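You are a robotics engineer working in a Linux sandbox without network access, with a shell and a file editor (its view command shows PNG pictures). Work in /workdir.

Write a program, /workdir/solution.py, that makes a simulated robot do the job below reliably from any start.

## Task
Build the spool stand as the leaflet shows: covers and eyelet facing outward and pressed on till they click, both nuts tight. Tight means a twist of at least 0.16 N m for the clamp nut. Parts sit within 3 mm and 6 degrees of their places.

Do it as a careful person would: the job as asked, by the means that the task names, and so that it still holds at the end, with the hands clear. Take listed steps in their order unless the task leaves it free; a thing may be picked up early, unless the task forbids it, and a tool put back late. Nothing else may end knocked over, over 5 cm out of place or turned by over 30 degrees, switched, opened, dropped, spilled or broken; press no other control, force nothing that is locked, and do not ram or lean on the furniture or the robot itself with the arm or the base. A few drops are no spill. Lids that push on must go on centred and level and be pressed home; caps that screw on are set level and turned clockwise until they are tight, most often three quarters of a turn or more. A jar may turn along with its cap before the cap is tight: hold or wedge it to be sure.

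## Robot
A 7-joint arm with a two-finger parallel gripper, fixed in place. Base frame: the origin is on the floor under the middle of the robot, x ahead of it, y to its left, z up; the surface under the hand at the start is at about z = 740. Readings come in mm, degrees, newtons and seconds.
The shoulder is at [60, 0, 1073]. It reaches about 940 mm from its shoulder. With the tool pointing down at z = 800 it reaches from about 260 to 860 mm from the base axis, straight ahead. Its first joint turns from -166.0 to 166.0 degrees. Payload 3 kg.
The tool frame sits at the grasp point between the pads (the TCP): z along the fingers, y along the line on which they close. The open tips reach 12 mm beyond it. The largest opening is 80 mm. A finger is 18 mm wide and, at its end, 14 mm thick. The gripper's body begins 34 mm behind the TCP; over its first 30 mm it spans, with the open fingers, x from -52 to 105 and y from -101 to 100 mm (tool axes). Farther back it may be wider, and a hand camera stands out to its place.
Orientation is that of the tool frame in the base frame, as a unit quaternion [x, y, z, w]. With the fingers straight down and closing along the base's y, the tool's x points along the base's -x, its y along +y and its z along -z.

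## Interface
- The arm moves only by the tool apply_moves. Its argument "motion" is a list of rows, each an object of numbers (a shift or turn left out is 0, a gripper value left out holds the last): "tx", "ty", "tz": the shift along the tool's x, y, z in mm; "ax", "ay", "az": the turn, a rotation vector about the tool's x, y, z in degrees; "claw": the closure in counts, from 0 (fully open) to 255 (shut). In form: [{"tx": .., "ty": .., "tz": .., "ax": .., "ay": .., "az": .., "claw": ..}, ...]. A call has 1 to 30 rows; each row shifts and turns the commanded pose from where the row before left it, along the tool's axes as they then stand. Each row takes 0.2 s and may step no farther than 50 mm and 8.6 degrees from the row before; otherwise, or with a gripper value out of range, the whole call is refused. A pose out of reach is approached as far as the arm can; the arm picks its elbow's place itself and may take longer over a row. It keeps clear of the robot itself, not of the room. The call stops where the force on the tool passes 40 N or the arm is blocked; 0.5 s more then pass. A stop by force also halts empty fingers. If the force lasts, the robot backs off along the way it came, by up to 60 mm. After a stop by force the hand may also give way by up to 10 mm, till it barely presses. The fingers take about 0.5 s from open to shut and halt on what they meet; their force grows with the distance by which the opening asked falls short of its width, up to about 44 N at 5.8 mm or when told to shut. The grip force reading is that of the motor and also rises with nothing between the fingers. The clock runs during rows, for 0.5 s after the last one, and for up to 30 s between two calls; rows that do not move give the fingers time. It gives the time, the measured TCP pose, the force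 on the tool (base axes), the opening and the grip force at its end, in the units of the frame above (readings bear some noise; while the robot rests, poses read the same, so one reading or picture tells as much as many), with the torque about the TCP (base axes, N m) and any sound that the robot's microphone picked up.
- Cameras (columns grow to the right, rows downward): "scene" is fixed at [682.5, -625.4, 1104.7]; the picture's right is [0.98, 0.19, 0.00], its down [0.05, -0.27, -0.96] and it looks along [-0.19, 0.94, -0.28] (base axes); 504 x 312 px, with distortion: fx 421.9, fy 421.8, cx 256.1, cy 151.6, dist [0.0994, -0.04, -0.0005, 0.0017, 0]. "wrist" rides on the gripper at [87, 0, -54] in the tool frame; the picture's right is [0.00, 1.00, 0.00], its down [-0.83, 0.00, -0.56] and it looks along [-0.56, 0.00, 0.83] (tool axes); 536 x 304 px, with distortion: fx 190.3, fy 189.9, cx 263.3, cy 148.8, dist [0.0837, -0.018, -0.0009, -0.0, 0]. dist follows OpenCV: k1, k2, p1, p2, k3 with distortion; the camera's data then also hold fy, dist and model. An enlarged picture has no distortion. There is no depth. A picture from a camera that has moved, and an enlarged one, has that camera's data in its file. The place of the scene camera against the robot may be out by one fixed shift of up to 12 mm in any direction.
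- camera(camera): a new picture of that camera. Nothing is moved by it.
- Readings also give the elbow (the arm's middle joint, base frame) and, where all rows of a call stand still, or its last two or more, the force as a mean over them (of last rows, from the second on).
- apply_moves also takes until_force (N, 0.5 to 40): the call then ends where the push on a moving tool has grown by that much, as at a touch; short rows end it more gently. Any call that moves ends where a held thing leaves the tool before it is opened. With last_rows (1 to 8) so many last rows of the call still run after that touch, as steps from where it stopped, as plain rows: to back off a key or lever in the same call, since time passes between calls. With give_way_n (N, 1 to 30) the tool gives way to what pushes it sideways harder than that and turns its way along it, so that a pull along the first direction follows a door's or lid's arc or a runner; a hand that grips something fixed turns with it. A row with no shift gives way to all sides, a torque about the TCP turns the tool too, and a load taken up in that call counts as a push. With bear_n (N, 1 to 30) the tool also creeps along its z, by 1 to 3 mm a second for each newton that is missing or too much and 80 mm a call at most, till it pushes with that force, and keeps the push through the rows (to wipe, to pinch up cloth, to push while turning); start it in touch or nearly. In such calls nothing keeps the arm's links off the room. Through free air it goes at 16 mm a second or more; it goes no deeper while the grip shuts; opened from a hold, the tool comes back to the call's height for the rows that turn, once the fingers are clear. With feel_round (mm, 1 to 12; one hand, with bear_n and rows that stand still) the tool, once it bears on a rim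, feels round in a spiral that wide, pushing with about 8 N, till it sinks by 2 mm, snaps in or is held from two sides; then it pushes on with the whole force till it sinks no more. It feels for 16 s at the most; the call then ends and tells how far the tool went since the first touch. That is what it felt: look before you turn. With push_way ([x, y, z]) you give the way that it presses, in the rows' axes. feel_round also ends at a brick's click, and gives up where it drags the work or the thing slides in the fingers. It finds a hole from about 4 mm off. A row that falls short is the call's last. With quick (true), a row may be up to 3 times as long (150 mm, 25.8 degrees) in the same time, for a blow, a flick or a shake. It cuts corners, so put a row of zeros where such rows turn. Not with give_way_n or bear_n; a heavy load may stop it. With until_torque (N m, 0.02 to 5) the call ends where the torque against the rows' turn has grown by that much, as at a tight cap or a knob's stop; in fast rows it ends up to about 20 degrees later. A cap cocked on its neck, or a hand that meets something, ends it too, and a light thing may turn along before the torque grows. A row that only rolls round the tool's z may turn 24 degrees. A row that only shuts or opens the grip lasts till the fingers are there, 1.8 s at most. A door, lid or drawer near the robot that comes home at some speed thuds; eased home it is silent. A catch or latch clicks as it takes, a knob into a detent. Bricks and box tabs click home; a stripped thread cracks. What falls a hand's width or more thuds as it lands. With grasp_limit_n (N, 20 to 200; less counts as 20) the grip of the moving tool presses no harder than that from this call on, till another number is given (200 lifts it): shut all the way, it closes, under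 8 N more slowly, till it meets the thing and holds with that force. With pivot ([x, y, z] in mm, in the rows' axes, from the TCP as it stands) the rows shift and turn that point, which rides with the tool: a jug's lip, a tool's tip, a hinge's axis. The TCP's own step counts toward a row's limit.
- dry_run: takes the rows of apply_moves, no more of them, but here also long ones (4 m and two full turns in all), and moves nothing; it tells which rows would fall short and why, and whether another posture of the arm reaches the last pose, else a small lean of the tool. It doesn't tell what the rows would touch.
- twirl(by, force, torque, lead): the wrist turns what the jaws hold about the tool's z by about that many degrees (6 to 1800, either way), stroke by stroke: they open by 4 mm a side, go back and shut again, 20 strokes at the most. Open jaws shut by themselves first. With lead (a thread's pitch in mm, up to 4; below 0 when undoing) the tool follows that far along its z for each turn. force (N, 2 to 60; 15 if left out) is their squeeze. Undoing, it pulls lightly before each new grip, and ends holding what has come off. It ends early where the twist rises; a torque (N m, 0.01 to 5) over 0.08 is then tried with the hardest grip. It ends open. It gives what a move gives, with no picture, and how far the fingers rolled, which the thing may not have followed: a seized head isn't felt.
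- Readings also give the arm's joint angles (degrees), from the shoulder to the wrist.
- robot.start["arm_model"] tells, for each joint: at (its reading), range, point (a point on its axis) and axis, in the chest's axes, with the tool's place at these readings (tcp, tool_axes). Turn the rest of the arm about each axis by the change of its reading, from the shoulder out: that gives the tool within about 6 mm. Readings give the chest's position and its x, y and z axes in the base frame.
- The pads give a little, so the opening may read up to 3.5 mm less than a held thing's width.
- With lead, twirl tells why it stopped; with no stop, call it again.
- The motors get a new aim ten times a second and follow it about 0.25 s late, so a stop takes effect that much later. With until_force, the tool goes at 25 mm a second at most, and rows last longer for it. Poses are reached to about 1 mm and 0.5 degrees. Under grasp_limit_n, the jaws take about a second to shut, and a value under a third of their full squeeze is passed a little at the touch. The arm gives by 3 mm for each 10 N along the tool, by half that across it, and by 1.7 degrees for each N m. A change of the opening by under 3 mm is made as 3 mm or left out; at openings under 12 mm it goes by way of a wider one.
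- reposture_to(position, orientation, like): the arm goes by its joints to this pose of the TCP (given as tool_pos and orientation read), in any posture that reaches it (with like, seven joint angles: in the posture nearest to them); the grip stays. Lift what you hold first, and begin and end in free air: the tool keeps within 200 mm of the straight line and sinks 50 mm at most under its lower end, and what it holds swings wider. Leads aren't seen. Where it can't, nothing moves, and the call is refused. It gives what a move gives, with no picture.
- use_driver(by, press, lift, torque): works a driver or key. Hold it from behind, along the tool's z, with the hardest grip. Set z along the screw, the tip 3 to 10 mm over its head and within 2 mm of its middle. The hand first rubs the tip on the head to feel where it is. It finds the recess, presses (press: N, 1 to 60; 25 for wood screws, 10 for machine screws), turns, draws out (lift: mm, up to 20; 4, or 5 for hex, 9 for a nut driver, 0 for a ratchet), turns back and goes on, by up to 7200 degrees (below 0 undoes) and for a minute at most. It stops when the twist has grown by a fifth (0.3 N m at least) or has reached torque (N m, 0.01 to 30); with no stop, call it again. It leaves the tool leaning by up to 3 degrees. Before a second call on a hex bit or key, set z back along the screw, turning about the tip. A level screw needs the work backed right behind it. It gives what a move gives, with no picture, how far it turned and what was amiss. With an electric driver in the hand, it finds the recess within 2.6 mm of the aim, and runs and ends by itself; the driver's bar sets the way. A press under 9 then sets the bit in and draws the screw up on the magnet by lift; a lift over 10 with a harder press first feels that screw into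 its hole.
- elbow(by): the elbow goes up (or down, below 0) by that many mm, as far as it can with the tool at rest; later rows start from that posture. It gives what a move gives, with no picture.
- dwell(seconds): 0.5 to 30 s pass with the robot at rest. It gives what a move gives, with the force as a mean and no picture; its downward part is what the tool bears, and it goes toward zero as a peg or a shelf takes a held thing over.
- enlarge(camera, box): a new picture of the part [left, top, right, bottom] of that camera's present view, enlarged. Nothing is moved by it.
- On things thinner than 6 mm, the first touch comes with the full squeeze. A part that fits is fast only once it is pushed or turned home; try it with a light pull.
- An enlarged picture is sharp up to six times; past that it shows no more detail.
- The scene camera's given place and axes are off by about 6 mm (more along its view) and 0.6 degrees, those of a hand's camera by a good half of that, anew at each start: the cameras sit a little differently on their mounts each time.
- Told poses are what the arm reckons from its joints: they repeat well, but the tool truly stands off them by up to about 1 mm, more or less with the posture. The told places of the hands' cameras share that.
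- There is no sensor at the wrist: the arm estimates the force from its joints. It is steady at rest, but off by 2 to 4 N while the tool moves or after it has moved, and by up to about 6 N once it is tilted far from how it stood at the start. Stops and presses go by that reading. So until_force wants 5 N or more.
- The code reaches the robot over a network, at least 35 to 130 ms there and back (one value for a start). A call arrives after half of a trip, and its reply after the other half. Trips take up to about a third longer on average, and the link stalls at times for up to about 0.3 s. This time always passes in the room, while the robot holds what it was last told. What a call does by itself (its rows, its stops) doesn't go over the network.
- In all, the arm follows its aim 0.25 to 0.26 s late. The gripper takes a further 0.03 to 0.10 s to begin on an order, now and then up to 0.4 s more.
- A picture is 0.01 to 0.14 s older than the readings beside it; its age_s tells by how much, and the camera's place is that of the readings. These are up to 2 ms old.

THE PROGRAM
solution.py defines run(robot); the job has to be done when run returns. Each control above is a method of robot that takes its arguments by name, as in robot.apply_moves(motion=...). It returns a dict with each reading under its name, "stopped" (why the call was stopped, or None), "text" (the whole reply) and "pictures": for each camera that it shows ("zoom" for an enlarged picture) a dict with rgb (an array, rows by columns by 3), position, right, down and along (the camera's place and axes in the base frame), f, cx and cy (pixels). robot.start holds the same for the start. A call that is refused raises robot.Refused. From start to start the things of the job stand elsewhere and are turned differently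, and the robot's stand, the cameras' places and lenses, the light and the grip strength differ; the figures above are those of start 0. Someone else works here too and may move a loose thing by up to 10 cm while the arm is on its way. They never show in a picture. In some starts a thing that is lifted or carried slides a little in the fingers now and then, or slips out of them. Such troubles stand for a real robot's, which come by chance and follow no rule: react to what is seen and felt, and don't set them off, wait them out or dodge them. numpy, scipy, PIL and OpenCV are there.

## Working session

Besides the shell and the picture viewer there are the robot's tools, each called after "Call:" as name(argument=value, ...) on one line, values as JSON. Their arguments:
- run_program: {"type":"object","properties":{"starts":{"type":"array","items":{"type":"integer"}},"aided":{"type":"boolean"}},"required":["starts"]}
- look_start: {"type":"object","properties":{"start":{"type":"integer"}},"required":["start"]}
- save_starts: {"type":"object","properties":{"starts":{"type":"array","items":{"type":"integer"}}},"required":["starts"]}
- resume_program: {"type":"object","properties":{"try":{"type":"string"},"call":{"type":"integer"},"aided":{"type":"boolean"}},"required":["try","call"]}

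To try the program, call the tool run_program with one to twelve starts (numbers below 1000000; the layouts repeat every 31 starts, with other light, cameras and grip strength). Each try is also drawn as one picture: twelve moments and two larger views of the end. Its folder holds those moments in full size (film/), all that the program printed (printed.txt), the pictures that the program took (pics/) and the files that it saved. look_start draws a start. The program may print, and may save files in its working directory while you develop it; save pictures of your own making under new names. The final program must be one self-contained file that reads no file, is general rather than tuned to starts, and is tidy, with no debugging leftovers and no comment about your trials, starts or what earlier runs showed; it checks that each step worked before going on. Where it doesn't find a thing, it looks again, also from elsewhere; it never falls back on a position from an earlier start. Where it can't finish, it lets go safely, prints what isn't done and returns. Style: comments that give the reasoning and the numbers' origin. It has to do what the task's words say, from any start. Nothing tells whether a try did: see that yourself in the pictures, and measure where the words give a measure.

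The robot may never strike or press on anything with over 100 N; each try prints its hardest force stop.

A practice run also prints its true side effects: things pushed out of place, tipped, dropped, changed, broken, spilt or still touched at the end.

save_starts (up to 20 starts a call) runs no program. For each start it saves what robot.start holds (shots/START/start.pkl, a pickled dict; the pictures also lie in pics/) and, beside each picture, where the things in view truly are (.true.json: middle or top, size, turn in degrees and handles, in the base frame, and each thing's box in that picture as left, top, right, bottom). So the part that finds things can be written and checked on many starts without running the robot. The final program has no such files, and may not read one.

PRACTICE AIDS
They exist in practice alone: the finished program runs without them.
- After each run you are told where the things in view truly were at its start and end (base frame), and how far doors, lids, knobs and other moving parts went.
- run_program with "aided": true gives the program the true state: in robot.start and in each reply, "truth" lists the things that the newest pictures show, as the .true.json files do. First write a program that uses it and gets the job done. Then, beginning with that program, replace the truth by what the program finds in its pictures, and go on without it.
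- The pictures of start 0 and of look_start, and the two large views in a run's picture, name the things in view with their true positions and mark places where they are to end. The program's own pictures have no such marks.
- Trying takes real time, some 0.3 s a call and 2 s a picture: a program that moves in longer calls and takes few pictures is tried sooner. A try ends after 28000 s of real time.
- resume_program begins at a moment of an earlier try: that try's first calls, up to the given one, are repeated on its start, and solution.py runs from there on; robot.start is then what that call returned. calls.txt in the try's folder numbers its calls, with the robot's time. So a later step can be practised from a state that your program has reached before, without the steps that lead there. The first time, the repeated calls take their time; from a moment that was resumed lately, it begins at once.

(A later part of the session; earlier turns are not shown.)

```bash
cd /workdir/dev; cat i_hand.py j_job.py z_dev.py mk.py build.py x0.py x1.py t_lib.py
```

```text
from h_cell import *  # build:drop


# ---------------------------------------------------------------- picking up and setting down

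GIVE = 0.4    # mm by which the arm gives for each newton, measured by pressing on a board


class Hand(Cell):
    def planner(self, part):
        return Planner(self.arm.reach, self.heights(part), self.rests, self.boards)

    def approach(self, goal, way, legs):
        """Comes to goal along way, halting at these distances before it.

        Joints that keep turning one way lag evenly, so each leg makes up for the one before.
        """
        for left in legs:
            self.move([shifted(goal, -left * way)], step=4, until_force=9)
        miss = goal[:3, 3] - self.arm.place
        return miss - (miss @ way) * way

    def creep(self, goal, way, limit, step=1.2, slack=np.inf):
        """Goes along way to goal, or till the push reaches limit. Returns how far is left.

        The force is only read at rest, since it is off by up to 4 N while the arm moves.
        A push from the side shifts the aim, so that a part in a bore isn't strained.
        """
        arm, aim = self.arm, goal[:3, 3].copy()
        arm.nudge(0.5 * way, still=3)
        zero, push, radii = arm.force, 0, [0.7, 1.0, 1.3, 1.7]
        for _ in range(40):
            left = (aim - arm.place) @ way
            miss = aim - arm.place - left * way
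            if left > slack and push > 2.8 and radii:
                LOG('   wiggle')  # build:dev
                ring = circle((0, 0, 0), radii.pop(0), 10) @ axes(x=np.cross(way, arm.pose[:3, 1]), z=way).T
                back = max(0, push - 3.5) * 0.25 * way
                arm.follow([shifted(arm.pose, p - back) for p in [0 * way, *ring, ring[0], 0 * way]], still=3)
            elif left < 0.3 or push > limit:
                break
            else:
                arm.nudge(min(step, left + 0.3) * way + 0.3 * miss, still=3)
            self.check_hold()
            push = (zero - arm.force) @ way
            aside = arm.force - zero + push * way
            if np.linalg.norm(aside) > 1.8:
                aim += 0.1 * aside
            LOG('   .', round((aim - arm.place) @ way, 1), miss.round(1), round(push, 1), aside.round(1))  # build:dev
        self.carry()
        self.push = push
        return (aim - arm.place) @ way

    def ease(self, way):
        """Takes off all but 1 N of the push."""
        if self.push > 1.5:
            self.arm.nudge(-way * (self.push - 1) * GIVE * (0.5 + 0.5 * abs(way @ self.arm.pose[:3, 2])), still=1)
        self.carry()

    def check_hold(self):
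        if self.held and not -4 < self.arm.opening - self.grasp.width < 2:
            raise Setback(f"the {self.held.kind.name} isn't held")

    def pick(self, part, T, grasp):
        arm, twin = self.arm, inverse(part.pose) @ T
        self.travel(stand_off(T @ grasp.tool), grasp.opening + 14)
        before = part.middle
        if not self.locate(part):
            self.parts.remove(part)
            return self.refresh(before, part.kind)
        if np.linalg.norm(part.middle - before) > 5:
            return
        part.pose = min(part.kind.twins(part.pose),
                        key=lambda P: np.linalg.norm(rotation_vector(P[:3, :3] @ T[:3, :3].T)))
        if part.kind.round and abs(T[2, 2]) > 0.7:
            part.pose = part.pose @ pose(turn(Z, signed_angle(part.pose[:3, 0], T[:3, 0], part.pose[:3, 2])))
        tool = part.pose @ grasp.tool
        part.views = []
        part.shunned.append(grasp)
        self.move([shifted(tool, -19 * tool[:3, 2])], opening=grasp.opening)
        miss = self.approach(tool, tool[:3, 2], (15, 11, 5, 0))
        slip = inverse(tool) @ arm.pose
        arm.jaws(0)
        LOG('  grip', round(arm.opening - grasp.width, 1), arm.reply['grasp_force'], slip[:3, 3].round(2), rotation_vector(slip[:3, :3]).round(1), arm.force, arm.joints)  # build:dev
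        # The pads set the part square and midway between them; the rest of the error stays.
        slip = pose(turn(Y, rotation_vector(slip[:3, :3])[1]), slip[:3, 3] * (1, 0, 1))
        self.held, self.grasp = part, grasp.moved(grasp.tool @ slip)
        self.intended = grasp
        self.check_hold()
        self.move([shifted(arm.pose, 10 * Z)], step=4)
        self.move([shifted(arm.pose, 20 * Z)], still=1)
        self.check_hold()
        part.shunned.pop()

    def inspect(self):
        """Finds how the held part really lies in the fingers."""
        part, tool = self.held, self.arm.pose
        shape = part.shape
        view = self.close_up(apply(part.pose, shape.hull), 7)
        for other, place, grow in self.screens(part):
            if other is not BASE and place[2, 3] < tool[2, 3] and np.linalg.norm(place[:3, 3] - tool[:3, 3]) < 90:
                view.screens.append((other, place, grow))
        KEEP('inspect', view, kind=part.kind.name, T=part.pose, tool=tool, opening=self.arm.opening)  # build:dev
        T, quality = in_fingers(shape, part.pose, tool, view)
        SHOW('inspect', view, [(shape, T)])  # build:dev
        if quality < 0.25:
            raise Setback(f"can't make out the {part.kind.name} in the hand")
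        self.grasp = self.grasp.moved(inverse(T) @ tool)
        off = inverse(self.intended.tool) @ self.grasp.tool
        if np.linalg.norm(off[:3, 3]) > 2.5 or np.linalg.norm(rotation_vector(off[:3, :3])) > 7:
            self.grasp.final = False
        self.carry()

    def let_go(self):
        """Opens just enough and draws the fingers back."""
        arm, opening = self.arm, self.grasp.opening
        self.carry()
        self.held.views = []
        self.held = self.grasp = None
        arm.jaws(opening)
        back = -arm.pose[:3, 2]
        self.move([shifted(arm.pose, 20 * back)], step=5, until_force=10)
        self.move([shifted(arm.pose, 25 * Z)], still=1)

    def put_down(self, target):
        part = self.held
        self.travel(shifted(target @ self.grasp.tool, 28 * Z))
        self.inspect()
        if np.isinf(self.planner(part).cost(target[None], self.grasp)[0]):
            LOG('  spot no longer suits')  # build:dev
            return
        tool = target @ self.grasp.tool
        self.approach(tool, -Z, (8, 2.5))
        self.creep(shifted(tool, -4 * Z), -Z, 2, 0.9)
        self.ease(-Z)
        LOG('  put', (part.pose[:3, 3] - target[:3, 3]).round(2), rotation_vector(part.pose[:3, :3] @ target[:3, :3].T).round(1), self.arm.joints)  # build:dev
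        self.let_go()
        part.pose = shifted(target, (part.pose[:3, 3] - target[:3, 3]) * (1, 1, 0))

    def fetch(self, kind, goals):
        """Ends holding a part of the kind in a way that lets it be built in at one of the goals."""
        part = self.held
        for _ in range(9):
            if part not in self.parts:
                loose = [p for p in self.parts if p.kind is kind and p.seat is None]
                if not loose:
                    raise Setback(f"no {kind.name} in sight")
                part = min(loose, key=lambda p: np.linalg.norm(p.middle - goals[0][:3, 3]))
            cost, T, grasp, onward = self.planner(part).plan(kind, part.pose, goals, part.shunned,
                                                             self.grasp)
            LOG(' plan', kind.name, round(cost, 1), 'w', grasp.width, 'tcp', grasp.tool[:3, 3].round(1), 'z', grasp.tool[:3, 2].round(2), 'cam', (T @ grasp.tool)[2, 0].round(2), 'to', None if onward is None else (onward[:3, 3].round(), onward[2, :3].round()))  # build:dev
            if not self.held:
                self.pick(part, T, grasp)
            if self.held and onward is None:
                return part
            if self.held:
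                self.put_down(onward)
        raise Setback(f"no good hold on the {kind.name}")
from i_hand import *  # build:drop


# ---------------------------------------------------------------- the leaflet's steps

KIND = {kind.name: kind for kind in KINDS}


class Builder(Hand):
    def __init__(self, robot):
        super().__init__(robot)
        self.built = {}

    def seat(self, host, local):
        return (self.base if host is None else self.built[host].pose) @ local

    def locate_host(self, host, local):
        """Looks at the base, and at the rail or guide, which have play in their sockets."""
        view = self.locate_base(self.seat(host, local)[:3, 3])
        if host is not None:
            part = self.built[host]
            T, quality = fit(part.shape, part.pose, [view], (0.4, 0.15, 0.7, 1.5, 0.5, 0.3),
                             (1.5, 1, 0.7, 0.5), self.screens(part), part.pose[:3, :3])
            LOG('  host', round(quality, 2), (apply(inverse(part.pose) @ T, local[:3, 3]) - local[:3, 3]).round(2), rotation_vector((inverse(part.pose) @ T)[:3, :3]).round(1))  # build:dev
            SHOW('host', view, [(part.shape, T), (BASE, self.base)], self.screens(part))  # build:dev
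            KEEP('host', view, kind=part.kind.name, T=T, base=self.base, tool=self.arm.pose, opening=self.arm.opening)  # build:dev
            if quality < 0.3:
                raise Setback(f"the {part.kind.name} isn't in its place")
            part.pose, part.seat = T, inverse(self.base) @ T

    def insert(self, name, kind, host, local, way, depth, short=0.0):
        """Fetches a part and slides it along its own direction way into its seat.

        depth: how far it goes in. short: how far before the seat the fingers have to stop.
        """
        arm = self.arm
        goals = kind.twins(self.seat(host, local))[:24 if kind.name == 'nut' else 1]
        part = self.fetch(kind, np.array(goals))
        planner = self.planner(part)
        way = self.seat(host, local)[:3, :3] @ way
        tools = np.array(goals) @ self.grasp.tool
        goal = goals[(planner.hand_cost(tools) + 1.5 * tools[:, :3, 0] @ way).argmin()]
        local = local @ inverse(self.seat(host, local)) @ goal
        self.travel(shifted(goal @ self.grasp.tool, -(depth + 4) * way + 42 * Z))
        self.inspect()
        self.locate_host(host, local)
        seat = self.seat(host, local)
        if host is not None:
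            H = self.built[host].pose
            extra = 2.5 - np.degrees(np.arcsin(H[2, 2]))
            seat = turned(seat, turn(-H[:3, 0], extra), apply(H, 5 * Y))
            way = -H[:3, 2] @ turn(-H[:3, 0], extra).T
        tool = seat @ self.grasp.tool
        self.approach(shifted(tool, -(depth + 4) * way), -Z, (12, 3, 0))
        arm.settle(shifted(tool, -(depth + 3) * way), 0.4)
        LOG('  before', ((arm.place - tool[:3, 3]) @ tool[:3, :3]).round(2), rotation_vector(arm.pose[:3, :3] @ tool[:3, :3].T).round(2), arm.joints)  # build:dev
        left = self.creep(shifted(tool, 3 * way), way, 4, slack=3 + short + 2) - 3
        self.inspect()
        LOG('  left', round(left, 2), (seat[:3, 3] - part.pose[:3, 3]).round(2))  # build:dev
        self.ease(way)
        part.seat = inverse(self.base) @ part.pose
        self.built[name] = part
        return left

    def squeeze(self, host, point, thick):
        """Presses a push fit home between the jaws: the stand is too light to push against."""
        arm = self.arm
        def tools():
            T = self.built[host].pose
            return np.array([pose(axes(y=s * level(T[:3, 2]), z=-Z), apply(T, point)) for s in (1, -1)])
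        side = self.planner(None).hand_cost(tools()).argmin()
        self.travel(shifted(tools()[side], 50 * Z), thick + 12)
        self.locate_host(host, pose(p=point))
        self.approach(tools()[side], -Z, (10, 0))
        for opening in (thick + 3, thick, 0):
            arm.jaws(opening)
            LOG('  squeeze', opening, arm.opening, arm.reply['grasp_force'], arm.force, arm.clicks)  # build:dev
        arm.jaws(thick + 10)
        self.move([shifted(arm.pose, 50 * Z)], step=8, still=1)

    def steps(self):
        def rail(s):
            self.insert(("rail", s), KIND["rail"], None,
                        pose(axes(y=Z, z=s * X), (s * 21.4, 0, PLATE)), -Y, 12)
            self.let_go()

        def bearing(s, e):
            self.insert(("bearing", s, e), KIND["bearing"], ("rail", s),
                        pose(p=(e * PIN_X, PIN_Y, 5.15)), -Z, 12.85, 2.2)
            self.let_go()

        def cover(s):
            self.insert(("cover", s), KIND["cover"], ("rail", s), pose(p=(0, 12.4, 13.25)), -Z, 4.75)
            self.let_go()
            self.squeeze(("rail", s), (15, 27, 9.3), 18.6)

        def bar():
            self.insert("bar", KIND["bar"], None, pose(p=SHOULDER * Z), -Z, STUD_TOP - SHOULDER)
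            self.let_go()

        def nut(s):
            self.insert(("nut", s), KIND["nut"], None, pose(p=(s * POST_X, 0, SHOULDER + 8)), -Z, 12)
            for _ in range(3):
                reply = self.robot.twirl(by=1800, force=15, torque=0.25, lead=1)
                self.arm.read(reply)
                LOG(reply["text"])  # build:dev
            self.let_go()

        def guide():
            self.insert("guide", KIND["guide"], None,
                        pose(axes(y=Z, z=-Y), (0, SOCKET_Y + 5, PLATE)), -Y, 12)
            self.let_go()

        def eyelet():
            self.insert("eyelet", KIND["eyelet"], "guide", pose(p=(0, 45, 2.9)), -Z, 7.1)
            self.let_go()
            self.squeeze("guide", (0, 48, 9.4), 18.8)

        sides = (1, -1)
        return ([(rail, s) for s in sides] + [(bearing, s, e) for s in sides for e in sides]
                + [(cover, s) for s in sides] + [(bar,)] + [(nut, s) for s in sides] + [(guide,), (eyelet,)])
import pickle, time, base64, zlib
import numpy as np
np.set_printoptions(suppress=True, linewidth=200)
_LOG = []
_T = [0, time.time(), 0]
def LOG(*a):
    s = ' '.join(str(x) for x in a).replace('array', '').replace('np.float64', '')
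    s = ' '.join(s.split()).replace('([', '[').replace('])', ']').replace('[ ', '[').replace(' ]', ']').replace(' ,', ',').replace('-0.,', '0,').replace('-0. ', '0 ').replace('-0.]', '0]').replace('.,', ',').replace('. ', ' ').replace('.]', ']').replace(',', '')
    try:
        with open('log.txt', 'a') as f: f.write(f'{_T[0]:.0f} #{_T[2]} {s}\n')
    except OSError: pass
def NOTE(r):
    _T[0] = r['t']
    extra = {k: v for k, v in r.items() if k not in ('stopped', 'text', 't', 'tool_pos', 'orientation', 'ft_force', 'wrist_torque', 'opening', 'grasp_force', 'joint angles', 'elbow', 'chest position', 'chest axes', 'arm_model', 'pictures', 'truth', 'mean force', "joints allow a turn about the tool's z of")}
    extra = {k: v for k, v in extra.items() if not k.startswith('stopped')}
    st = r['stopped']
    if st and 'by as much as was asked' in st: st = None
    if st or extra: LOG('   !', st, extra or '', r['ft_force'])
class Counting:
    def __init__(s, robot): s.r = robot; s.start = robot.start; s.Refused = robot.Refused
    def __getattr__(s, n):
        f = getattr(s.r, n)
        def call(**k):
            _T[2] += 1
            return f(**k)
        return call

def SHOW(tag, view, things, screens=()):
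    import cv2
    im = (255 * (view.rgb / 255.) ** .6).astype(np.uint8)
    im = cv2.resize(im, None, fx=1.5, fy=1.5, interpolation=cv2.INTER_CUBIC)
    for k, (S, T) in enumerate(things):
        for p in view.visible_edges(S, T, screens)[1]:
            cv2.circle(im, tuple(np.round((p + .5) * 1.5 - .5).astype(int)), 1, [(255, 0, 0), (0, 255, 255), (255, 255, 0)][k % 3], -1)
    cv2.imwrite(f'ov{_T[2]:04d}_{tag}.jpg', im[..., ::-1])
def KEEP(tag, view, **k):
    pic = dict(rgb=view.rgb, f=view.f, cx=view.centre[0], cy=view.centre[1], position=view.told[:3, 3], right=view.told[:3, 0], down=view.told[:3, 1], along=view.told[:3, 2])
    import cv2
    pic['rgb'] = cv2.imencode('.png', view.rgb)[1]
    with open('keep.pkl', 'ab') as f: pickle.dump(dict(tag=tag, call=_T[2], pic=pic, mount=np.linalg.inv(view.told) @ view.pose, **k), f)
# mk.py LAST [run k]
import sys,base64,pickle,zlib,subprocess
last=int(sys.argv[1]); st=''
if len(sys.argv)>2:
    b=open(f'/workdir/runs/{sys.argv[2]}/state_{sys.argv[3]}.bin','rb').read(); st=base64.b64encode(b).decode()
    print('resume at call',pickle.loads(zlib.decompress(b))['call'])
open('/workdir/dev/cfg.py','w').write(f'LAST={last}\nSTATE={st!r}\n')
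subprocess.run(['python3','/workdir/dev/build.py','cfg.py','e5.py'])
import sys,re
final='--final' in sys.argv
files=[a for a in sys.argv[1:] if not a.startswith('--')]
core=['a_geom.py','b_shapes.py','c_view.py','d_arm.py','e_find.py','f_kinds.py','g_plan.py','h_cell.py','i_hand.py','j_job.py']
out=[]
for f in ([] if final else ['z_dev.py'])+core+files:
    s=open('/workdir/dev/'+f).read()
    s=''.join(l for l in s.splitlines(True) if '# build:drop' not in l and not (final and '# build:dev' in l))
    out.append(s.strip('\n')+'\n')
open('/workdir/solution.py','w').write('\n\n'.join(out))
compile(open('/workdir/solution.py').read(),'s','exec')
def restore(robot):
    robot=Counting(robot)
    S=pickle.loads(zlib.decompress(base64.b64decode(STATE))); start=S['start']; _T[2]=S['call']
    robot.start={**start,**{k:v for k,v in robot.start.items() if k!='pictures'}}
    c=Builder(robot)
    for n in 'mount grey boards base leaflet camera lens frame'.split(): setattr(c,n,S[n])
    c.fixed=Heights(S['fixed'].astype(np.float32)); c.rests=Heights(S['rests'].astype(np.float32))
    for n,T,seat in S['parts']:
        c.parts.append(Part(KIND[n],T)); c.parts[-1].seat=seat
    c.built={n:c.parts[i] for n,i in S['built'].items() if i is not None}
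    return robot,c
def truth(robot,c,name,near=70):
    r=robot.enlarge(camera='wrist',box=[130,50,400,204])
    return [(t['centre'],t['yaw'],t['tilt']) for t in r.get('truth',[]) if name in t['name'] and np.linalg.norm(np.array(t['centre'])-c.arm.place)<near]
def run(robot):
    robot,c=restore(robot); arm=c.arm; host=('rail',1)
    for point,thick in (((15,27,9.1),18.3),((-15,27,9.1),18.3),((42,37,10.4),20.8),((-42,37,10.4),20.8)):
        def tools():
            T = c.built[host].pose
            return np.array([pose(axes(y=s * level(T[:3, 2]), z=-Z), apply(T, point)) for s in (1, -1)])
        side = c.planner(None).hand_cost(tools()).argmin()
        c.travel(shifted(tools()[side], 45 * Z), thick + 12)
        c.locate_host(host, pose(p=point))
        c.approach(tools()[side], -Z, (10, 0))
        for opening in (thick + 6, thick + 3, thick, thick-3,0):
            arm.jaws(opening)
            LOG('  squeeze', opening, arm.opening, arm.reply['grasp_force'], arm.force, truth(robot,c,'cover'),truth(robot,c,'roller rail',50))
        LOG(arm.reply['text'])
        arm.jaws(thick+3); LOG(truth(robot,c,'cover')); arm.jaws(thick + 10); LOG(truth(robot,c,'cover'))
        c.move([shifted(arm.pose, 45 * Z)], step=8, still=1)
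import pickle,json,sys,time,glob
from PIL import Image
from h_cell import *
from rect import H,V,save,g
KN={k.name:k for k in KINDS}
def pic(run,n):
    f=glob.glob(f'/workdir/runs/{run}/pics/{n:03d}_*.png')[0]
    d=json.load(open(f[:-3]+'json')); d['rgb']=np.array(Image.open(f).convert('RGB')); return d
def overlay(v,L,sc=1,gam=.7,screens=()):
    im=cv2.resize(g(v.rgb,gam),None,fx=sc,fy=sc,interpolation=cv2.INTER_CUBIC)
    for S,T in L:
        for p in v.visible_edges(S,T,screens)[1]: cv2.circle(im,tuple(np.round((p+.5)*sc-.5).astype(int)),1,(255,0,0) if S is not EYELET else (0,255,255),-1)
    return im
def kept(run,tag=None,kind=None):
    out=[]
    with open(f'/workdir/runs/{run}/keep.pkl','rb') as f:
        while True:
            try: d=pickle.load(f)
            except EOFError: break
            if tag in (None,d['tag']) and kind in (None,d.get('kind')):
                d['pic']['rgb']=cv2.imdecode(d['pic']['rgb'],1); v=View(d['pic'],d['mount'])
                if 'tool' in d: v.add_screen(fingers(round(d['opening'])),d['tool'],1.2)
                d['view']=v; d['run']=run; out.append(d)
    return out
```

View /workdir/start0/pics/000_scene.png

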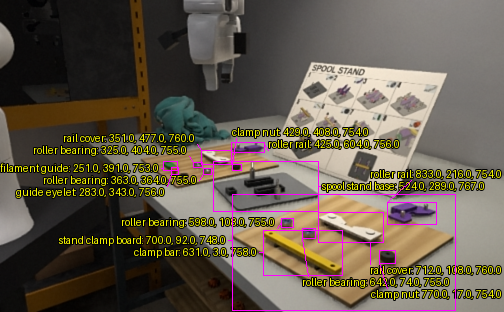

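```bash
cd /workdir/dev; cat e5.py; grep -n "" ../runs/022_start0/log.txt | sed -n '1,400p' | cut -c1-330 | awk 'length>0' | tail -175
```

```text
def dump(c,k,start):
    idx={id(p):i for i,p in enumerate(c.parts)}
    S=dict(start=start,k=k,mount=c.mount,grey=c.grey,boards=c.boards,base=c.base,leaflet=c.leaflet,parts=[(p.kind.name,p.pose,p.seat) for p in c.parts],
           built={n:idx.get(id(p)) for n,p in c.built.items()},fixed=c.fixed.z.astype(np.float16),rests=c.rests.z.astype(np.float16),camera=c.camera,lens=c.lens,frame=c.frame,call=_T[2])
    open(f'state_{k}.bin','wb').write(zlib.compress(pickle.dumps(S)))
def run(robot):
    import traceback
    robot=Counting(robot); k0=0
    if STATE:
        S=pickle.loads(zlib.decompress(base64.b64decode(STATE))); start=S['start']; _T[2]=S['call']
        robot.start={**start,**{k:v for k,v in robot.start.items() if k!='pictures'}}
        c=Builder(robot); k0=S['k']
        for n in 'mount grey boards base leaflet camera lens frame'.split(): setattr(c,n,S[n])
        c.fixed=Heights(S['fixed'].astype(np.float32)); c.rests=Heights(S['rests'].astype(np.float32))
        for n,T,seat in S['parts']:
            c.parts.append(Part(KIND[n],T)); c.parts[-1].seat=seat
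        c.built={n:c.parts[i] for n,i in S['built'].items() if i is not None}
    else:
        start={k:v for k,v in robot.start.items() if k!='pictures'}
        start['pictures']={'wrist':{**robot.start['pictures']['wrist'],'rgb':robot.start['pictures']['wrist']['rgb']*0}}
        c=Builder(robot); c.survey()
    try:
        for k,(f,*a) in list(enumerate(c.steps()))[k0:LAST]:
            c.arm.send([{'tz':0}]); dump(c,k,start); LOG('STEP',k,f.__name__,a,round(time.time()-_T[1]))
            f(*a)
        c.arm.send([{'tz':0}]); dump(c,k+1,start)
    except Exception:
        LOG(traceback.format_exc()[-600:])
70:958 #645 plan bar 1.3 w 15.8 tcp [0 0 13.4] z [0 0 -1] cam 0.0 to None
71:962 #648 locate bar 0.97 [0.1 0.3 1.5] [632.5 4.1 758.3] [0 0 1]
72:969 #654 grip -0.8 43.6 [-0.84 -0.71 -0.1] [-0.2 0.4 0.2] [-1.1 0.3 0.4] [-16.8 35.9 15.6 119.7 -19.4 27 51.5]
73:974 #658 inspect 0.92 0.89 0.3 [([0.1 0.7 -0.3] [0.1 0.4 -0.1]) ([-0.5 0.7 -0.1] [0.1 0.3 -0.1])]
74:974 #659 base 0.88 [0.17 0.02 -0.13] [0.08 0.03 0] 740.11
75:982 #667 before [0.23 -0.03 -22.7] [-0.16 -0.22 -0.26] [10.7 27.4 19.6 126.9 -19.6 28.5 101]
76:985 #669  24.4 [0.2 -0.1 0] 0.5 [-0.1 0.2 0]
77:987 #670  23.2 [0.3 -0.3 0] 0.5 [-0.2 0.1 0]
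78:988 #671  21.7 [0.4 0 0] 0.7 [0.1 0.3 0]
79:990 #672  20.7 [0.4 -0.2 0] 0.9 [-0.3 0.3 0]
80:991 #673  19.7 [0.3 -0.2 0] 0.9 [-0.6 0.5 0]
81:992 #674  18.1 [0.4 -0.1 0] 0.7 [-0.7 0.7 0]
82:994 #675  16.7 [-0.3 -0.2 0] 0.9 [-0.6 0.7 0]
83:995 #676  15.5 [-0.3 -0.1 0] 0.6 [-0.6 0.3 0]
84:997 #677  14.6 [-0.4 -0.1 0] 0.6 [-0.8 0.3 0]
85:998 #678  13.5 [-0.3 -0.1 0] 0.7 [-0.9 0.5 0]
86:1000 #679  12.2 [-0.4 -0.1 0] 0.1 [-0.4 0.6 0]
87:1001 #680  11.0 [0.5 0.4 0] 0.3 [-0.7 0.7 0]
88:1002 #681  9.5 [0.6 0.1 0] 0.4 [-1.1 0.1 0]
89:1004 #682  8.5 [-0.3 0 0] 0.1 [-1 -0.3 0]
90:1005 #683  7.4 [-0.1 -0.3 0] 0.5 [-0.3 -0.2 0]
91:1007 #684  6.1 [-0.4 -0.1 0] 0.5 [-0.3 0.2 0]
92:1008 #685  4.8 [-0.3 -0.3 0] 0.4 [-0.2 0.3 0]
93:1009 #686  4.0 [-0.2 -0.1 0] 0.4 [-0.4 0.2 0]
94:1011 #687  3.6 [-0.1 0 0] 2.6 [-0.4 -0.1 0]
95:1012 #688  3.4 [-0.2 0 0] 4.9 [-0.7 -0.7 0]
96:1012 #689 inspect 0.84 0.84 0.1 [([-0.2 0 0.1] [0 0.5 -0.1]) ([-0.2 0 0.2] [0 0.5 -0.1])]
97:1012 #689 left 0.4 [-0.52 -0.06 -0.29]
98:1018 #694 STEP 9 nut [1] 637
99:1018 #694 plan nut 1.5 w 23.5 tcp [0 0 16.4] z [0 0 -1] cam 0.0 to None
100:1023 #697 locate nut 0.93 [0.7 -0.2 -0.5] [430.4 408.6 753.4] [0 0 1]
101:1030 #703 grip -0.7 44.2 [-0.41 0.09 -0.07] [0 -0.1 -0.4] [-0.9 0.1 0.3] [16.5 37.9 28.1 122.5 -37.8 28.3 58.3]
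102:1038 #707 inspect 1.0 0.99 0.1 [([0 0.2 -0.2] [0 0 0]) ([0.9 0.2 -0.8] [0.1 0.3 0])]
103:1038 #708 base 0.75 [-0.05 0.17 0.54] [0.1 0.01 0.16] 740.65
104:1047 #716 before [-0.11 -0.18 -15.25] [0.05 -0.16 0] [-34.7 49.2 59.5 121.1 -61.1 48.2 -136.4]
105:1050 #718  16.9 [0.1 -0.1 0] -0.2 [0 -0.1 0]
106:1051 #719  15.1 [0.2 -0.1 0] -0.3 [0.2 -0.4 0]
107:1053 #720  14.3 [0.2 0 0] 0.2 [0.3 -0.4 0]
108:1054 #721  13.2 [0 0 0] 0.4 [0.3 -0.7 0]
109:1055 #722  12.9 [0.1 0.1 0] 3.0 [0 -1.3 0]
110:1055 #722 wiggle
111:1059 #723  12.3 [0 0.1 0] 3.8 [-2.8 -2.5 0]
112:1059 #723 wiggle
113:1063 #724  12.3 [0.5 -0.1 0] 2.6 [-0.6 -1.3 0]
114:1064 #725  12.3 [0.5 0 0] 3.7 [-2.7 -2 0]
115:1064 #725 wiggle
116:1068 #726  12.2 [0.2 -0.3 0] 3.9 [-2.7 -2.3 0]
117:1068 #726 wiggle
118:1072 #727  10.3 [0 -0.4 0] -0.6 [-2.6 -2 0]
119:1074 #728  9.6 [-0.2 -0.4 0] 0.9 [-3.7 -2.1 0]
120:1075 #729  8.7 [-0.5 -0.7 0] 1.5 [-3.7 -2.1 0]
121:1076 #730  6.9 [-0.9 -0.8 0] -1.6 [-1.5 -1.6 0]
122:1078 #731  6.9 [-1.3 -1 0] 3.0 [-1.2 -1.4 0]
123:1079 #732  6.9 [-1.4 -1.1 0] 4.8 [1.2 -0.8 0]
124:1079 #733 inspect 1.0 1.0 0.0 [([-0.3 0.2 -0.6] [0 0.4 0]) ([0.1 0.2 -0.9] [0 0.5 0])]
125:1079 #733 left 3.95 [0.88 0.72 -4.57]
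126:1142 #735 ! None {'fingers rolled': 1210.0 'strokes': 7} [-0.9 0.2 -1.0]
127:1142 #735 t: 1142.3 tool_pos: [562.9 232.9 800.8] orientation: [0.824 0.566 -0.004 -0.007] ft_force: [-0.9 0.2 -1.0] mean force: [-0.99 0.31 -1.15] wrist_torque: [-0.07 -0.16 -0.04] opening: 36.0 grasp_force: 0.0 joint angles: [49.0 30.5 -22.6 124.2 24.4 30.1 118.7] elbow: [232.1 149.8 1306.8] chest position: [0.0 -0.1 1073.
128:1220 #736 ! None {'fingers rolled': 1010.0 'strokes': 8} [0.0 -1.3 -1.2]
129:1220 #736 t: 1220.2 tool_pos: [563.0 233.2 799.2] orientation: [-0.112 0.994 0.004 -0.007] ft_force: [0.0 -1.3 -1.2] mean force: [-0.04 -1.13 -1.41] wrist_torque: [0.09 -0.05 0.15] opening: 35.7 grasp_force: 0.1 joint angles: [21.5 28.2 3.1 125.0 -1.9 27.5 13.0] elbow: [265.0 85.0 1311.8] chest position: [0.0 -0.1 1073.0] ch
130:1287 #737 ! None {'fingers rolled': 851.0 'strokes': 7} [-0.2 -0.8 -0.9]
131:1287 #737 t: 1287.4 tool_pos: [562.5 232.9 800.9] orientation: [0.865 0.502 -0.007 -0.003] ft_force: [-0.2 -0.8 -0.9] mean force: [-0.83 -0.91 -0.58] wrist_torque: [0.04 -0.1 0.0] opening: 36.4 grasp_force: 0.1 joint angles: [63.0 35.1 -36.2 122.9 37.8 34.3 118.9] elbow: [211.0 188.0 1293.0] chest position: [0.0 -0.1 1073.0]
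132:1292 #741 STEP 10 nut [-1] 1006
133:1292 #741 plan nut 0.5 w 23.5 tcp [0 0 16.4] z [0 0 -1] cam -0.0 to None
134:1298 #744 locate nut 0.92 [0.4 0.3 -1] [771.7 18.7 754.3] [0 0 1]
135:1304 #750 grip -1.1 43.9 [0.16 -0.29 -0.17] [0 0.2 0.1] [-1.1 -0.5 0.1] [16 55.2 -17.9 83.2 20.8 45.2 -24.5]
136:1310 #754 inspect 1.0 1.0 0.0 [([-0.2 0.4 -0.3] [0 0.1 0]) ([-0.5 0.4 -0.1] [0.1 0 0])]
137:1310 #755 base 0.7 [-1.38 0.05 -0.01] [-0.02 -0.02 -0.06] 740.64
138:1320 #764 before [0.17 0.37 -14.87] [-0.1 -0.01 0.19] [51.7 25.7 -11.7 127.3 10.7 28 -3.5]
139:1323 #766  16.3 [0.3 -0.2 0] 0.7 [-0.1 0 0]
140:1324 #767  15.4 [0.3 -0.1 0] 0.9 [-0.2 0 0]
141:1326 #768  13.9 [0.2 0 0] 1.0 [-0.2 0.4 0]
142:1327 #769  13.6 [0.2 0 0] 2.5 [0.8 1.1 0]
143:1328 #770  12.9 [0 -0.3 0] 4.5 [0.8 0.8 0]
144:1328 #770 wiggle
145:1332 #771  11.6 [-0.5 -0.3 0] 1.1 [0.8 1 0]
146:1334 #772  11.4 [-0.9 -0.8 0] 2.1 [2.3 3.2 0]
147:1335 #773  10.2 [-0.7 -0.4 0] 2.2 [2.4 2.9 0]
148:1336 #774  10.1 [-0.5 0.1 0] 4.4 [1.8 2.6 0]
149:1336 #774 wiggle
150:1340 #775  7.8 [-0.4 0.3 0] -0.2 [3.3 4.1 0]
151:1342 #776  7.8 [0.7 0.7 0] 2.1 [2.6 3.4 0]
152:1343 #777  7.8 [1 1 0] 5.2 [-0.9 1.9 0]
153:1343 #777 wiggle
154:1347 #778  7.8 [0.9 1.2 0] 5.3 [-1 1.9 0]
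155:1347 #778 wiggle
156:1351 #779  7.8 [0.8 1.4 0] 3.3 [-0.3 2.9 0]
157:1352 #780  7.7 [0.7 1.8 0] 6.0 [-0.9 0 0]
158:1352 #781 inspect 0.99 0.99 0.0 [([0 0 0] [0 0.2 0]) ([0.1 0 -0.1] [0.1 0.3 0])]
159:1352 #781 left 4.67 [-0.15 -0.64 -4.7]
160:1415 #783 ! None {'fingers rolled': 1030.0 'strokes': 7} [-0.1 0.1 -1.0]
161:1415 #783 t: 1414.6 tool_pos: [483.0 345.3 800.6] orientation: [0.74 0.672 0.009 -0.002] ft_force: [-0.1 0.1 -1.0] mean force: [-0.33 0.06 -1.04] wrist_torque: [0.04 -0.11 -0.06] opening: 36.0 grasp_force: 0.0 joint angles: [61.7 28.8 -20.4 127.2 22.7 26.3 118.8] elbow: [189.9 180.1 1313.0] chest position: [0.0 -0.1 1073.0] 
162:1474 #784 ! None {'fingers rolled': 900.0 'strokes': 6} [-0.9 0.3 0.4]
163:1474 #784 t: 1474.1 tool_pos: [482.7 345.0 799.8] orientation: [0.745 0.667 0.009 0.0] ft_force: [-0.9 0.3 0.4] mean force: [-0.84 0.33 0.37] wrist_torque: [-0.04 -0.16 -0.05] opening: 35.7 grasp_force: 0.1 joint angles: [63.1 29.2 -21.7 127.1 23.6 26.4 119.0] elbow: [187.0 183.0 1311.9] chest position: [0.0 -0.1 1073.0] che
164:1516 #785 ! the twist at the wrist rose to the torque asked for {'fingers rolled': 234.0 'strokes': 5} [-0.1 -1.6 -1.5]
165:1516 #785 t: 1515.8 tool_pos: [482.4 344.5 801.0] orientation: [-0.659 0.752 0.001 0.008] ft_force: [-0.1 -1.6 -1.5] mean force: [-0.12 -1.68 -1.44] wrist_torque: [0.2 -0.05 -0.07] opening: 35.7 grasp_force: 0.0 joint angles: [22.2 27.8 15.4 127.7 -16.2 25.3 -31.9] elbow: [253.0 102.0 1316.1] chest position: [0.0 -0.1 1073.0
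166:1520 #789 STEP 11 guide [] 1366
167:1520 #789 plan guide 7.8 w 23.8 tcp [0 47 17] z [0 -0.63 -0.78] cam 0.63 to ([736 -32 748] [0 1 0])
168:1533 #792 locate guide 0.97 [-0.1 -0.7 1.2] [251.2 390.8 752.7] [0 0 1]
169:1539 #798 grip -1.0 44.3 [-0.05 -0.05 -0.07] [0.1 -0.1 -0.5] [-1.6 1.2 0.9] [56.6 31.7 19.1 128.2 -52 59 -16.7]
170:1546 #802 inspect 0.9 0.92 0.1 [([0.3 0.3 0.2] [-0.2 0.1 0.3]) ([0.3 0.3 0.2] [-0.5 -1.6 0.3])]
171:1552 #806  5.7 [0.3 0.7 0] 0.0 [0 0.1 0]
172:1554 #807  4.9 [0.3 0.7 0] 0.3 [-0.1 -0.2 0]
173:1555 #808  4.9 [0.6 0.4 0] 2.8 [-0.7 -0.1 0]
174:1556 #809 put [-0.57 -0.52 0.87] [0 0 0.4] [-50.8 75.8 54.1 74.7 -7.4 68.6 -111]
175:1560 #812 plan guide 2.0 w 23.8 tcp [0 48 5] z [0 -1 0] cam 0.0 to None
176:1564 #815 locate guide 0.85 [0.5 0.4 -0.2] [736.5 -37.1 775.9] [0 1 0]
177:1571 #821 grip -0.7 44.2 [-0.77 0.07 -0.74] [0 0 -0.1] [-1.1 -0.2 -0.2] [-32.7 51.2 34.5 94 -37.2 46.8 -79.8]
178:1577 #825 inspect 0.9 0.9 0.0 [([-0.1 0.4 -0.4] [0 -1.1 0]) ([-0.2 0.4 -0.4] [0 -1.1 0])]
179:1577 #826 base 0.77 [-0.75 -0.03 -0.38] [0.01 -0.07 0.4] 740.26
180:1586 #835 before [0.45 0.4 -14.95] [0.02 0.05 0.26] [-6.4 20.9 33.5 141.7 -29.3 24.4 16.9]
181:1589 #837  16.4 [0.4 -0.2 0] 0.3 [-0.1 0 0]
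182:1591 #838  15.3 [0.4 0.1 0] 0.5 [-0.5 0 0]
183:1592 #839  13.8 [-0.8 -0.1 0] 0.5 [-0.6 0.2 0]
184:1594 #840  12.9 [-0.2 0.1 0] 0.6 [-0.3 0.3 0]
185:1595 #841  12.7 [-0.2 0 0] 2.8 [-0.2 1.3 0]
186:1595 #841 wiggle
187:1599 #842  12.6 [-0.3 -0.2 0] 3.7 [-0.1 0.4 0]
188:1599 #842 wiggle
189:1602 #843  11.4 [-0.1 0 0] 0.6 [-1.2 -0.2 0]
190:1604 #844  10.3 [0.4 0.2 0] 0.5 [-0.4 0 0]
191:1605 #845  9.3 [0.6 -0.1 0] 0.4 [-0.1 -0.2 0]
192:1607 #846  8.0 [0.4 -0.1 0] 0.3 [-0.6 -0.4 0]
193:1608 #847  6.8 [0.2 0.1 0] 0.3 [-0.4 -0.2 0]
194:1610 #848  5.8 [0 0.2 0] 0.5 [0.1 -0.6 0]
195:1611 #849  4.8 [-0.1 0 0] 0.4 [0 -0.5 0]
196:1612 #850  3.3 [-0.1 0.1 0] 0.4 [-0.1 -0.9 0]
197:1614 #851  3.0 [0 0.2 0] 2.8 [0.1 -0.7 0]
198:1615 #852  2.9 [-0.1 0.1 0] 6.5 [-0.9 -1.3 0]
199:1615 #853 inspect 0.86 0.87 0.2 [([-0.1 0 -0.2] [-0.1 -0.5 0]) ([-0.1 0 -0.6] [-0.1 -1.8 0])]
200:1615 #853 left -0.14 [-0.61 -0.34 -0.15]
201:1621 #858 STEP 12 eyelet [] 1477
202:1621 #858 plan eyelet 9.9 w 15.9 tcp [0 8.5 17.5] z [0 -0.59 -0.81] cam -0.59 to ([707 -76 756] [0 1 0])
203:1631 #861 locate eyelet 0.76 [-1.4 0.2 0.1] [282.1 344.1 755.6] [0 0 1]
204:1637 #867 grip -2.0 43.9 [-0.49 -0.23 -0.03] [-0.3 0.4 -0.1] [1.1 -1 -0.3] [-27.9 53.8 53.7 148.6 -39.1 15.2 -77.5]
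205:1648 #872 inspect 0.86 0.98 0.8 [([0 0.1 -0.2] [0 0.1 0]) ([-1.5 0.2 -0.1] [0 -5.4 0])]
206:1648 #872 spot no longer suits
207:1648 #872 plan eyelet 13.1 w 15.9 tcp [-0.2 8.4 17.7] z [0 -0.5 -0.86] cam 0.82 to ([698 -78 748] [0 0 1])
208:1660 #874 inspect 0.89 1.0 0.3 [([0.1 0.1 0.2] [0 1.6 0]) ([1.6 0 -0.6] [0 3.6 0])]
209:1666 #878  5.5 [-0.1 -0.1 0] 0.4 [0.2 -0.1 0]
210:1667 #879  5.2 [-0.4 -0.1 0] 3.1 [0.2 0.3 0]
211:1668 #880 put [0.19 -0.06 1.22] [-0.2 0.1 0.3] [-59 70.9 55.4 90.9 -29.8 56.6 -99.3]
212:1672 #883 plan eyelet 9.0 w 15.9 tcp [0 9 16.5] z [0 -0.81 -0.59] cam 0.81 to ([688 38 756] [0 1 0])
213:1683 #886 locate eyelet 0.55 [1.7 -3.6 0.8] [699.6 -82 756.5] [0 0 1]
214:1689 #892 grip -2.0 44.1 [-0.14 -0.35 -0.44] [0 -0.1 0.4] [2.5 -3.1 -2.3] [-42.6 65.1 31 77.9 18.9 71.1 51.4]
215:1698 #896 inspect 1.0 1.0 0.6 [([0.2 0.1 0] [0 0 0]) ([1.7 0.1 -0.1] [0 5.9 0])]
216:1704 #900  4.4 [0 0.5 0] 0.2 [0 0.2 0]
217:1705 #901  4.4 [0.1 0.4 0] 2.8 [-0.5 0.2 0]
218:1706 #902 put [0.09 -0.43 0.33] [-0.3 0.1 -0.3] [-45.3 77.2 59.1 78.6 -33.1 75.4 -115.2]
219:1710 #905 plan eyelet 3.0 w 15.9 tcp [0 6.3 16.8] z [0 -1 0] cam 0.0 to None
220:1713 #908 locate eyelet 0.95 [0.5 -0.1 -0.4] [693.6 30.8 755.4] [0 1 0]
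221:1719 #914 grip -2.0 44.3 [0.06 0.14 0.03] [0 0.4 -0.2] [-0.5 -1 -0.3] [-42 59.7 49 100.6 -59.5 49.4 -91.9]
222:1725 #918 inspect 0.84 0.96 0.1 [([-0.2 0 -0.3] [0 0 0]) ([0.5 0 -0.7] [0 0.9 0])]
223:1725 #919 base 0.75 [0.06 -0.13 -0.11] [0 -0.01 0.03] 740.15
224:1725 #919 host 0.81 [-0.22 -0.02 -0.16] [-0.8 0.1 0.3]
225:1733 #925 before [9.73 -0.05 -0.01] [0.19 0.06 0.03] [-25.1 27.6 49.1 142.7 -47.1 29.8 28.9]
226:1735 #927  11.9 [-0.1 0.1 -0.1] 0.2 [0.1 -0.1 0.1]
227:1737 #928  10.6 [-0.3 0.4 -0.1] 0.4 [0.2 -0.3 0]
228:1738 #929  9.6 [0.1 -0.1 -0.4] 0.4 [0 0.1 0.2]
229:1740 #930  8.4 [-0.2 0.3 -0.2] 0.3 [0.1 -0.1 0.1]
230:1741 #931  7.4 [0 0 -0.3] 0.5 [0.2 -0.2 0]
231:1742 #932  6.1 [0 0.1 0.7] 0.4 [0 -0.1 0.1]
232:1744 #933  4.7 [0.1 -0.1 0.7] 0.0 [-0.1 0.1 0]
233:1745 #934  3.9 [0.3 -0.4 0] 0.3 [-0.2 0.3 -0.1]
234:1747 #935  2.7 [-0.2 0.3 -0.2] 1.5 [-0.2 0.3 0.2]
235:1748 #936  1.4 [0.2 -0.3 -0.2] 3.2 [-0.3 0.6 2.9]
236:1750 #937  0.8 [-0.3 0.4 0] 3.6 [-0.1 0.2 1.6]
237:1751 #938  -0.5 [0 0 -0.2] 5.6 [-0.4 0.8 4.1]
238:1751 #939 inspect 0.79 1.0 0.2 [([-0.2 0.3 -0.2] [0 -0.2 0]) ([-0.1 0.4 -0.2] [0 2 0])]
239:1751 #939 left -3.51 [-2.88 -2.39 -0.48]
240:1761 #946 base 0.87 [-0.5 0.21 -0.05] [-0.05 -0.04 0.2] 740.09
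241:1761 #946 host 0.92 [0.45 -0.05 0.03] [0 -0.1 -0.1]
242:1767 #949 squeeze 21.8 22.1 0.0 [-0.7 -0.8 1] 2
243:1768 #950 squeeze 18.8 19.0 0.0 [-0.6 -1 1] 2
244:1769 #951 squeeze 0 9.9 44.3 [1.1 1.7 1.2] 2
```

```bash
cd /workdir; ls pics | head -50; ls runs/022_start0 | head -80; ls runs/00[1-3]*/pics | head -60
```

```text
a.png
b.png
leaf.png
m_scene.png
m_wrist.png
calls.txt
film
film.png
keep.pkl
log.txt
ov0484_locate.jpg
ov0495_inspect.jpg
ov0509_locate.jpg
ov0520_inspect.jpg
ov0532_locate.jpg
ov0542_inspect.jpg
ov0543_host.jpg
ov0561_inspect.jpg
ov0568_host.jpg
ov0579_locate.jpg
ov0590_inspect.jpg
ov0602_locate.jpg
ov0612_inspect.jpg
ov0613_host.jpg
ov0630_inspect.jpg
ov0637_host.jpg
ov0648_locate.jpg
ov0658_inspect.jpg
ov0689_inspect.jpg
ov0697_locate.jpg
ov0707_inspect.jpg
ov0733_inspect.jpg
ov0744_locate.jpg
ov0754_inspect.jpg
ov0781_inspect.jpg
ov0792_locate.jpg
ov0802_inspect.jpg
ov0815_locate.jpg
ov0825_inspect.jpg
ov0853_inspect.jpg
ov0861_locate.jpg
ov0872_inspect.jpg
ov0874_inspect.jpg
ov0886_locate.jpg
ov0896_inspect.jpg
ov0908_locate.jpg
ov0918_inspect.jpg
ov0919_host.jpg
ov0939_inspect.jpg
ov0946_host.jpg
pics
printed.txt
solution.py
state_10.bin
state_11.bin
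state_12.bin
state_13.bin
state_6.bin
state_7.bin
state_8.bin
state_9.bin
runs/002_start1/pics:
000_scene.json
000_scene.png
000_wrist.json
000_wrist.png

runs/003_start0/pics:
000_scene.json
000_scene.png
000_wrist.json
000_wrist.png
001_zoom.json
001_zoom.png
002_zoom.json
002_zoom.png
003_zoom.json
003_zoom.png
004_zoom.json
004_zoom.png
005_zoom.json
005_zoom.png
006_zoom.json
006_zoom.png
007_zoom.json
007_zoom.png
008_zoom.json
008_zoom.png
009_zoom.json
009_zoom.png
```

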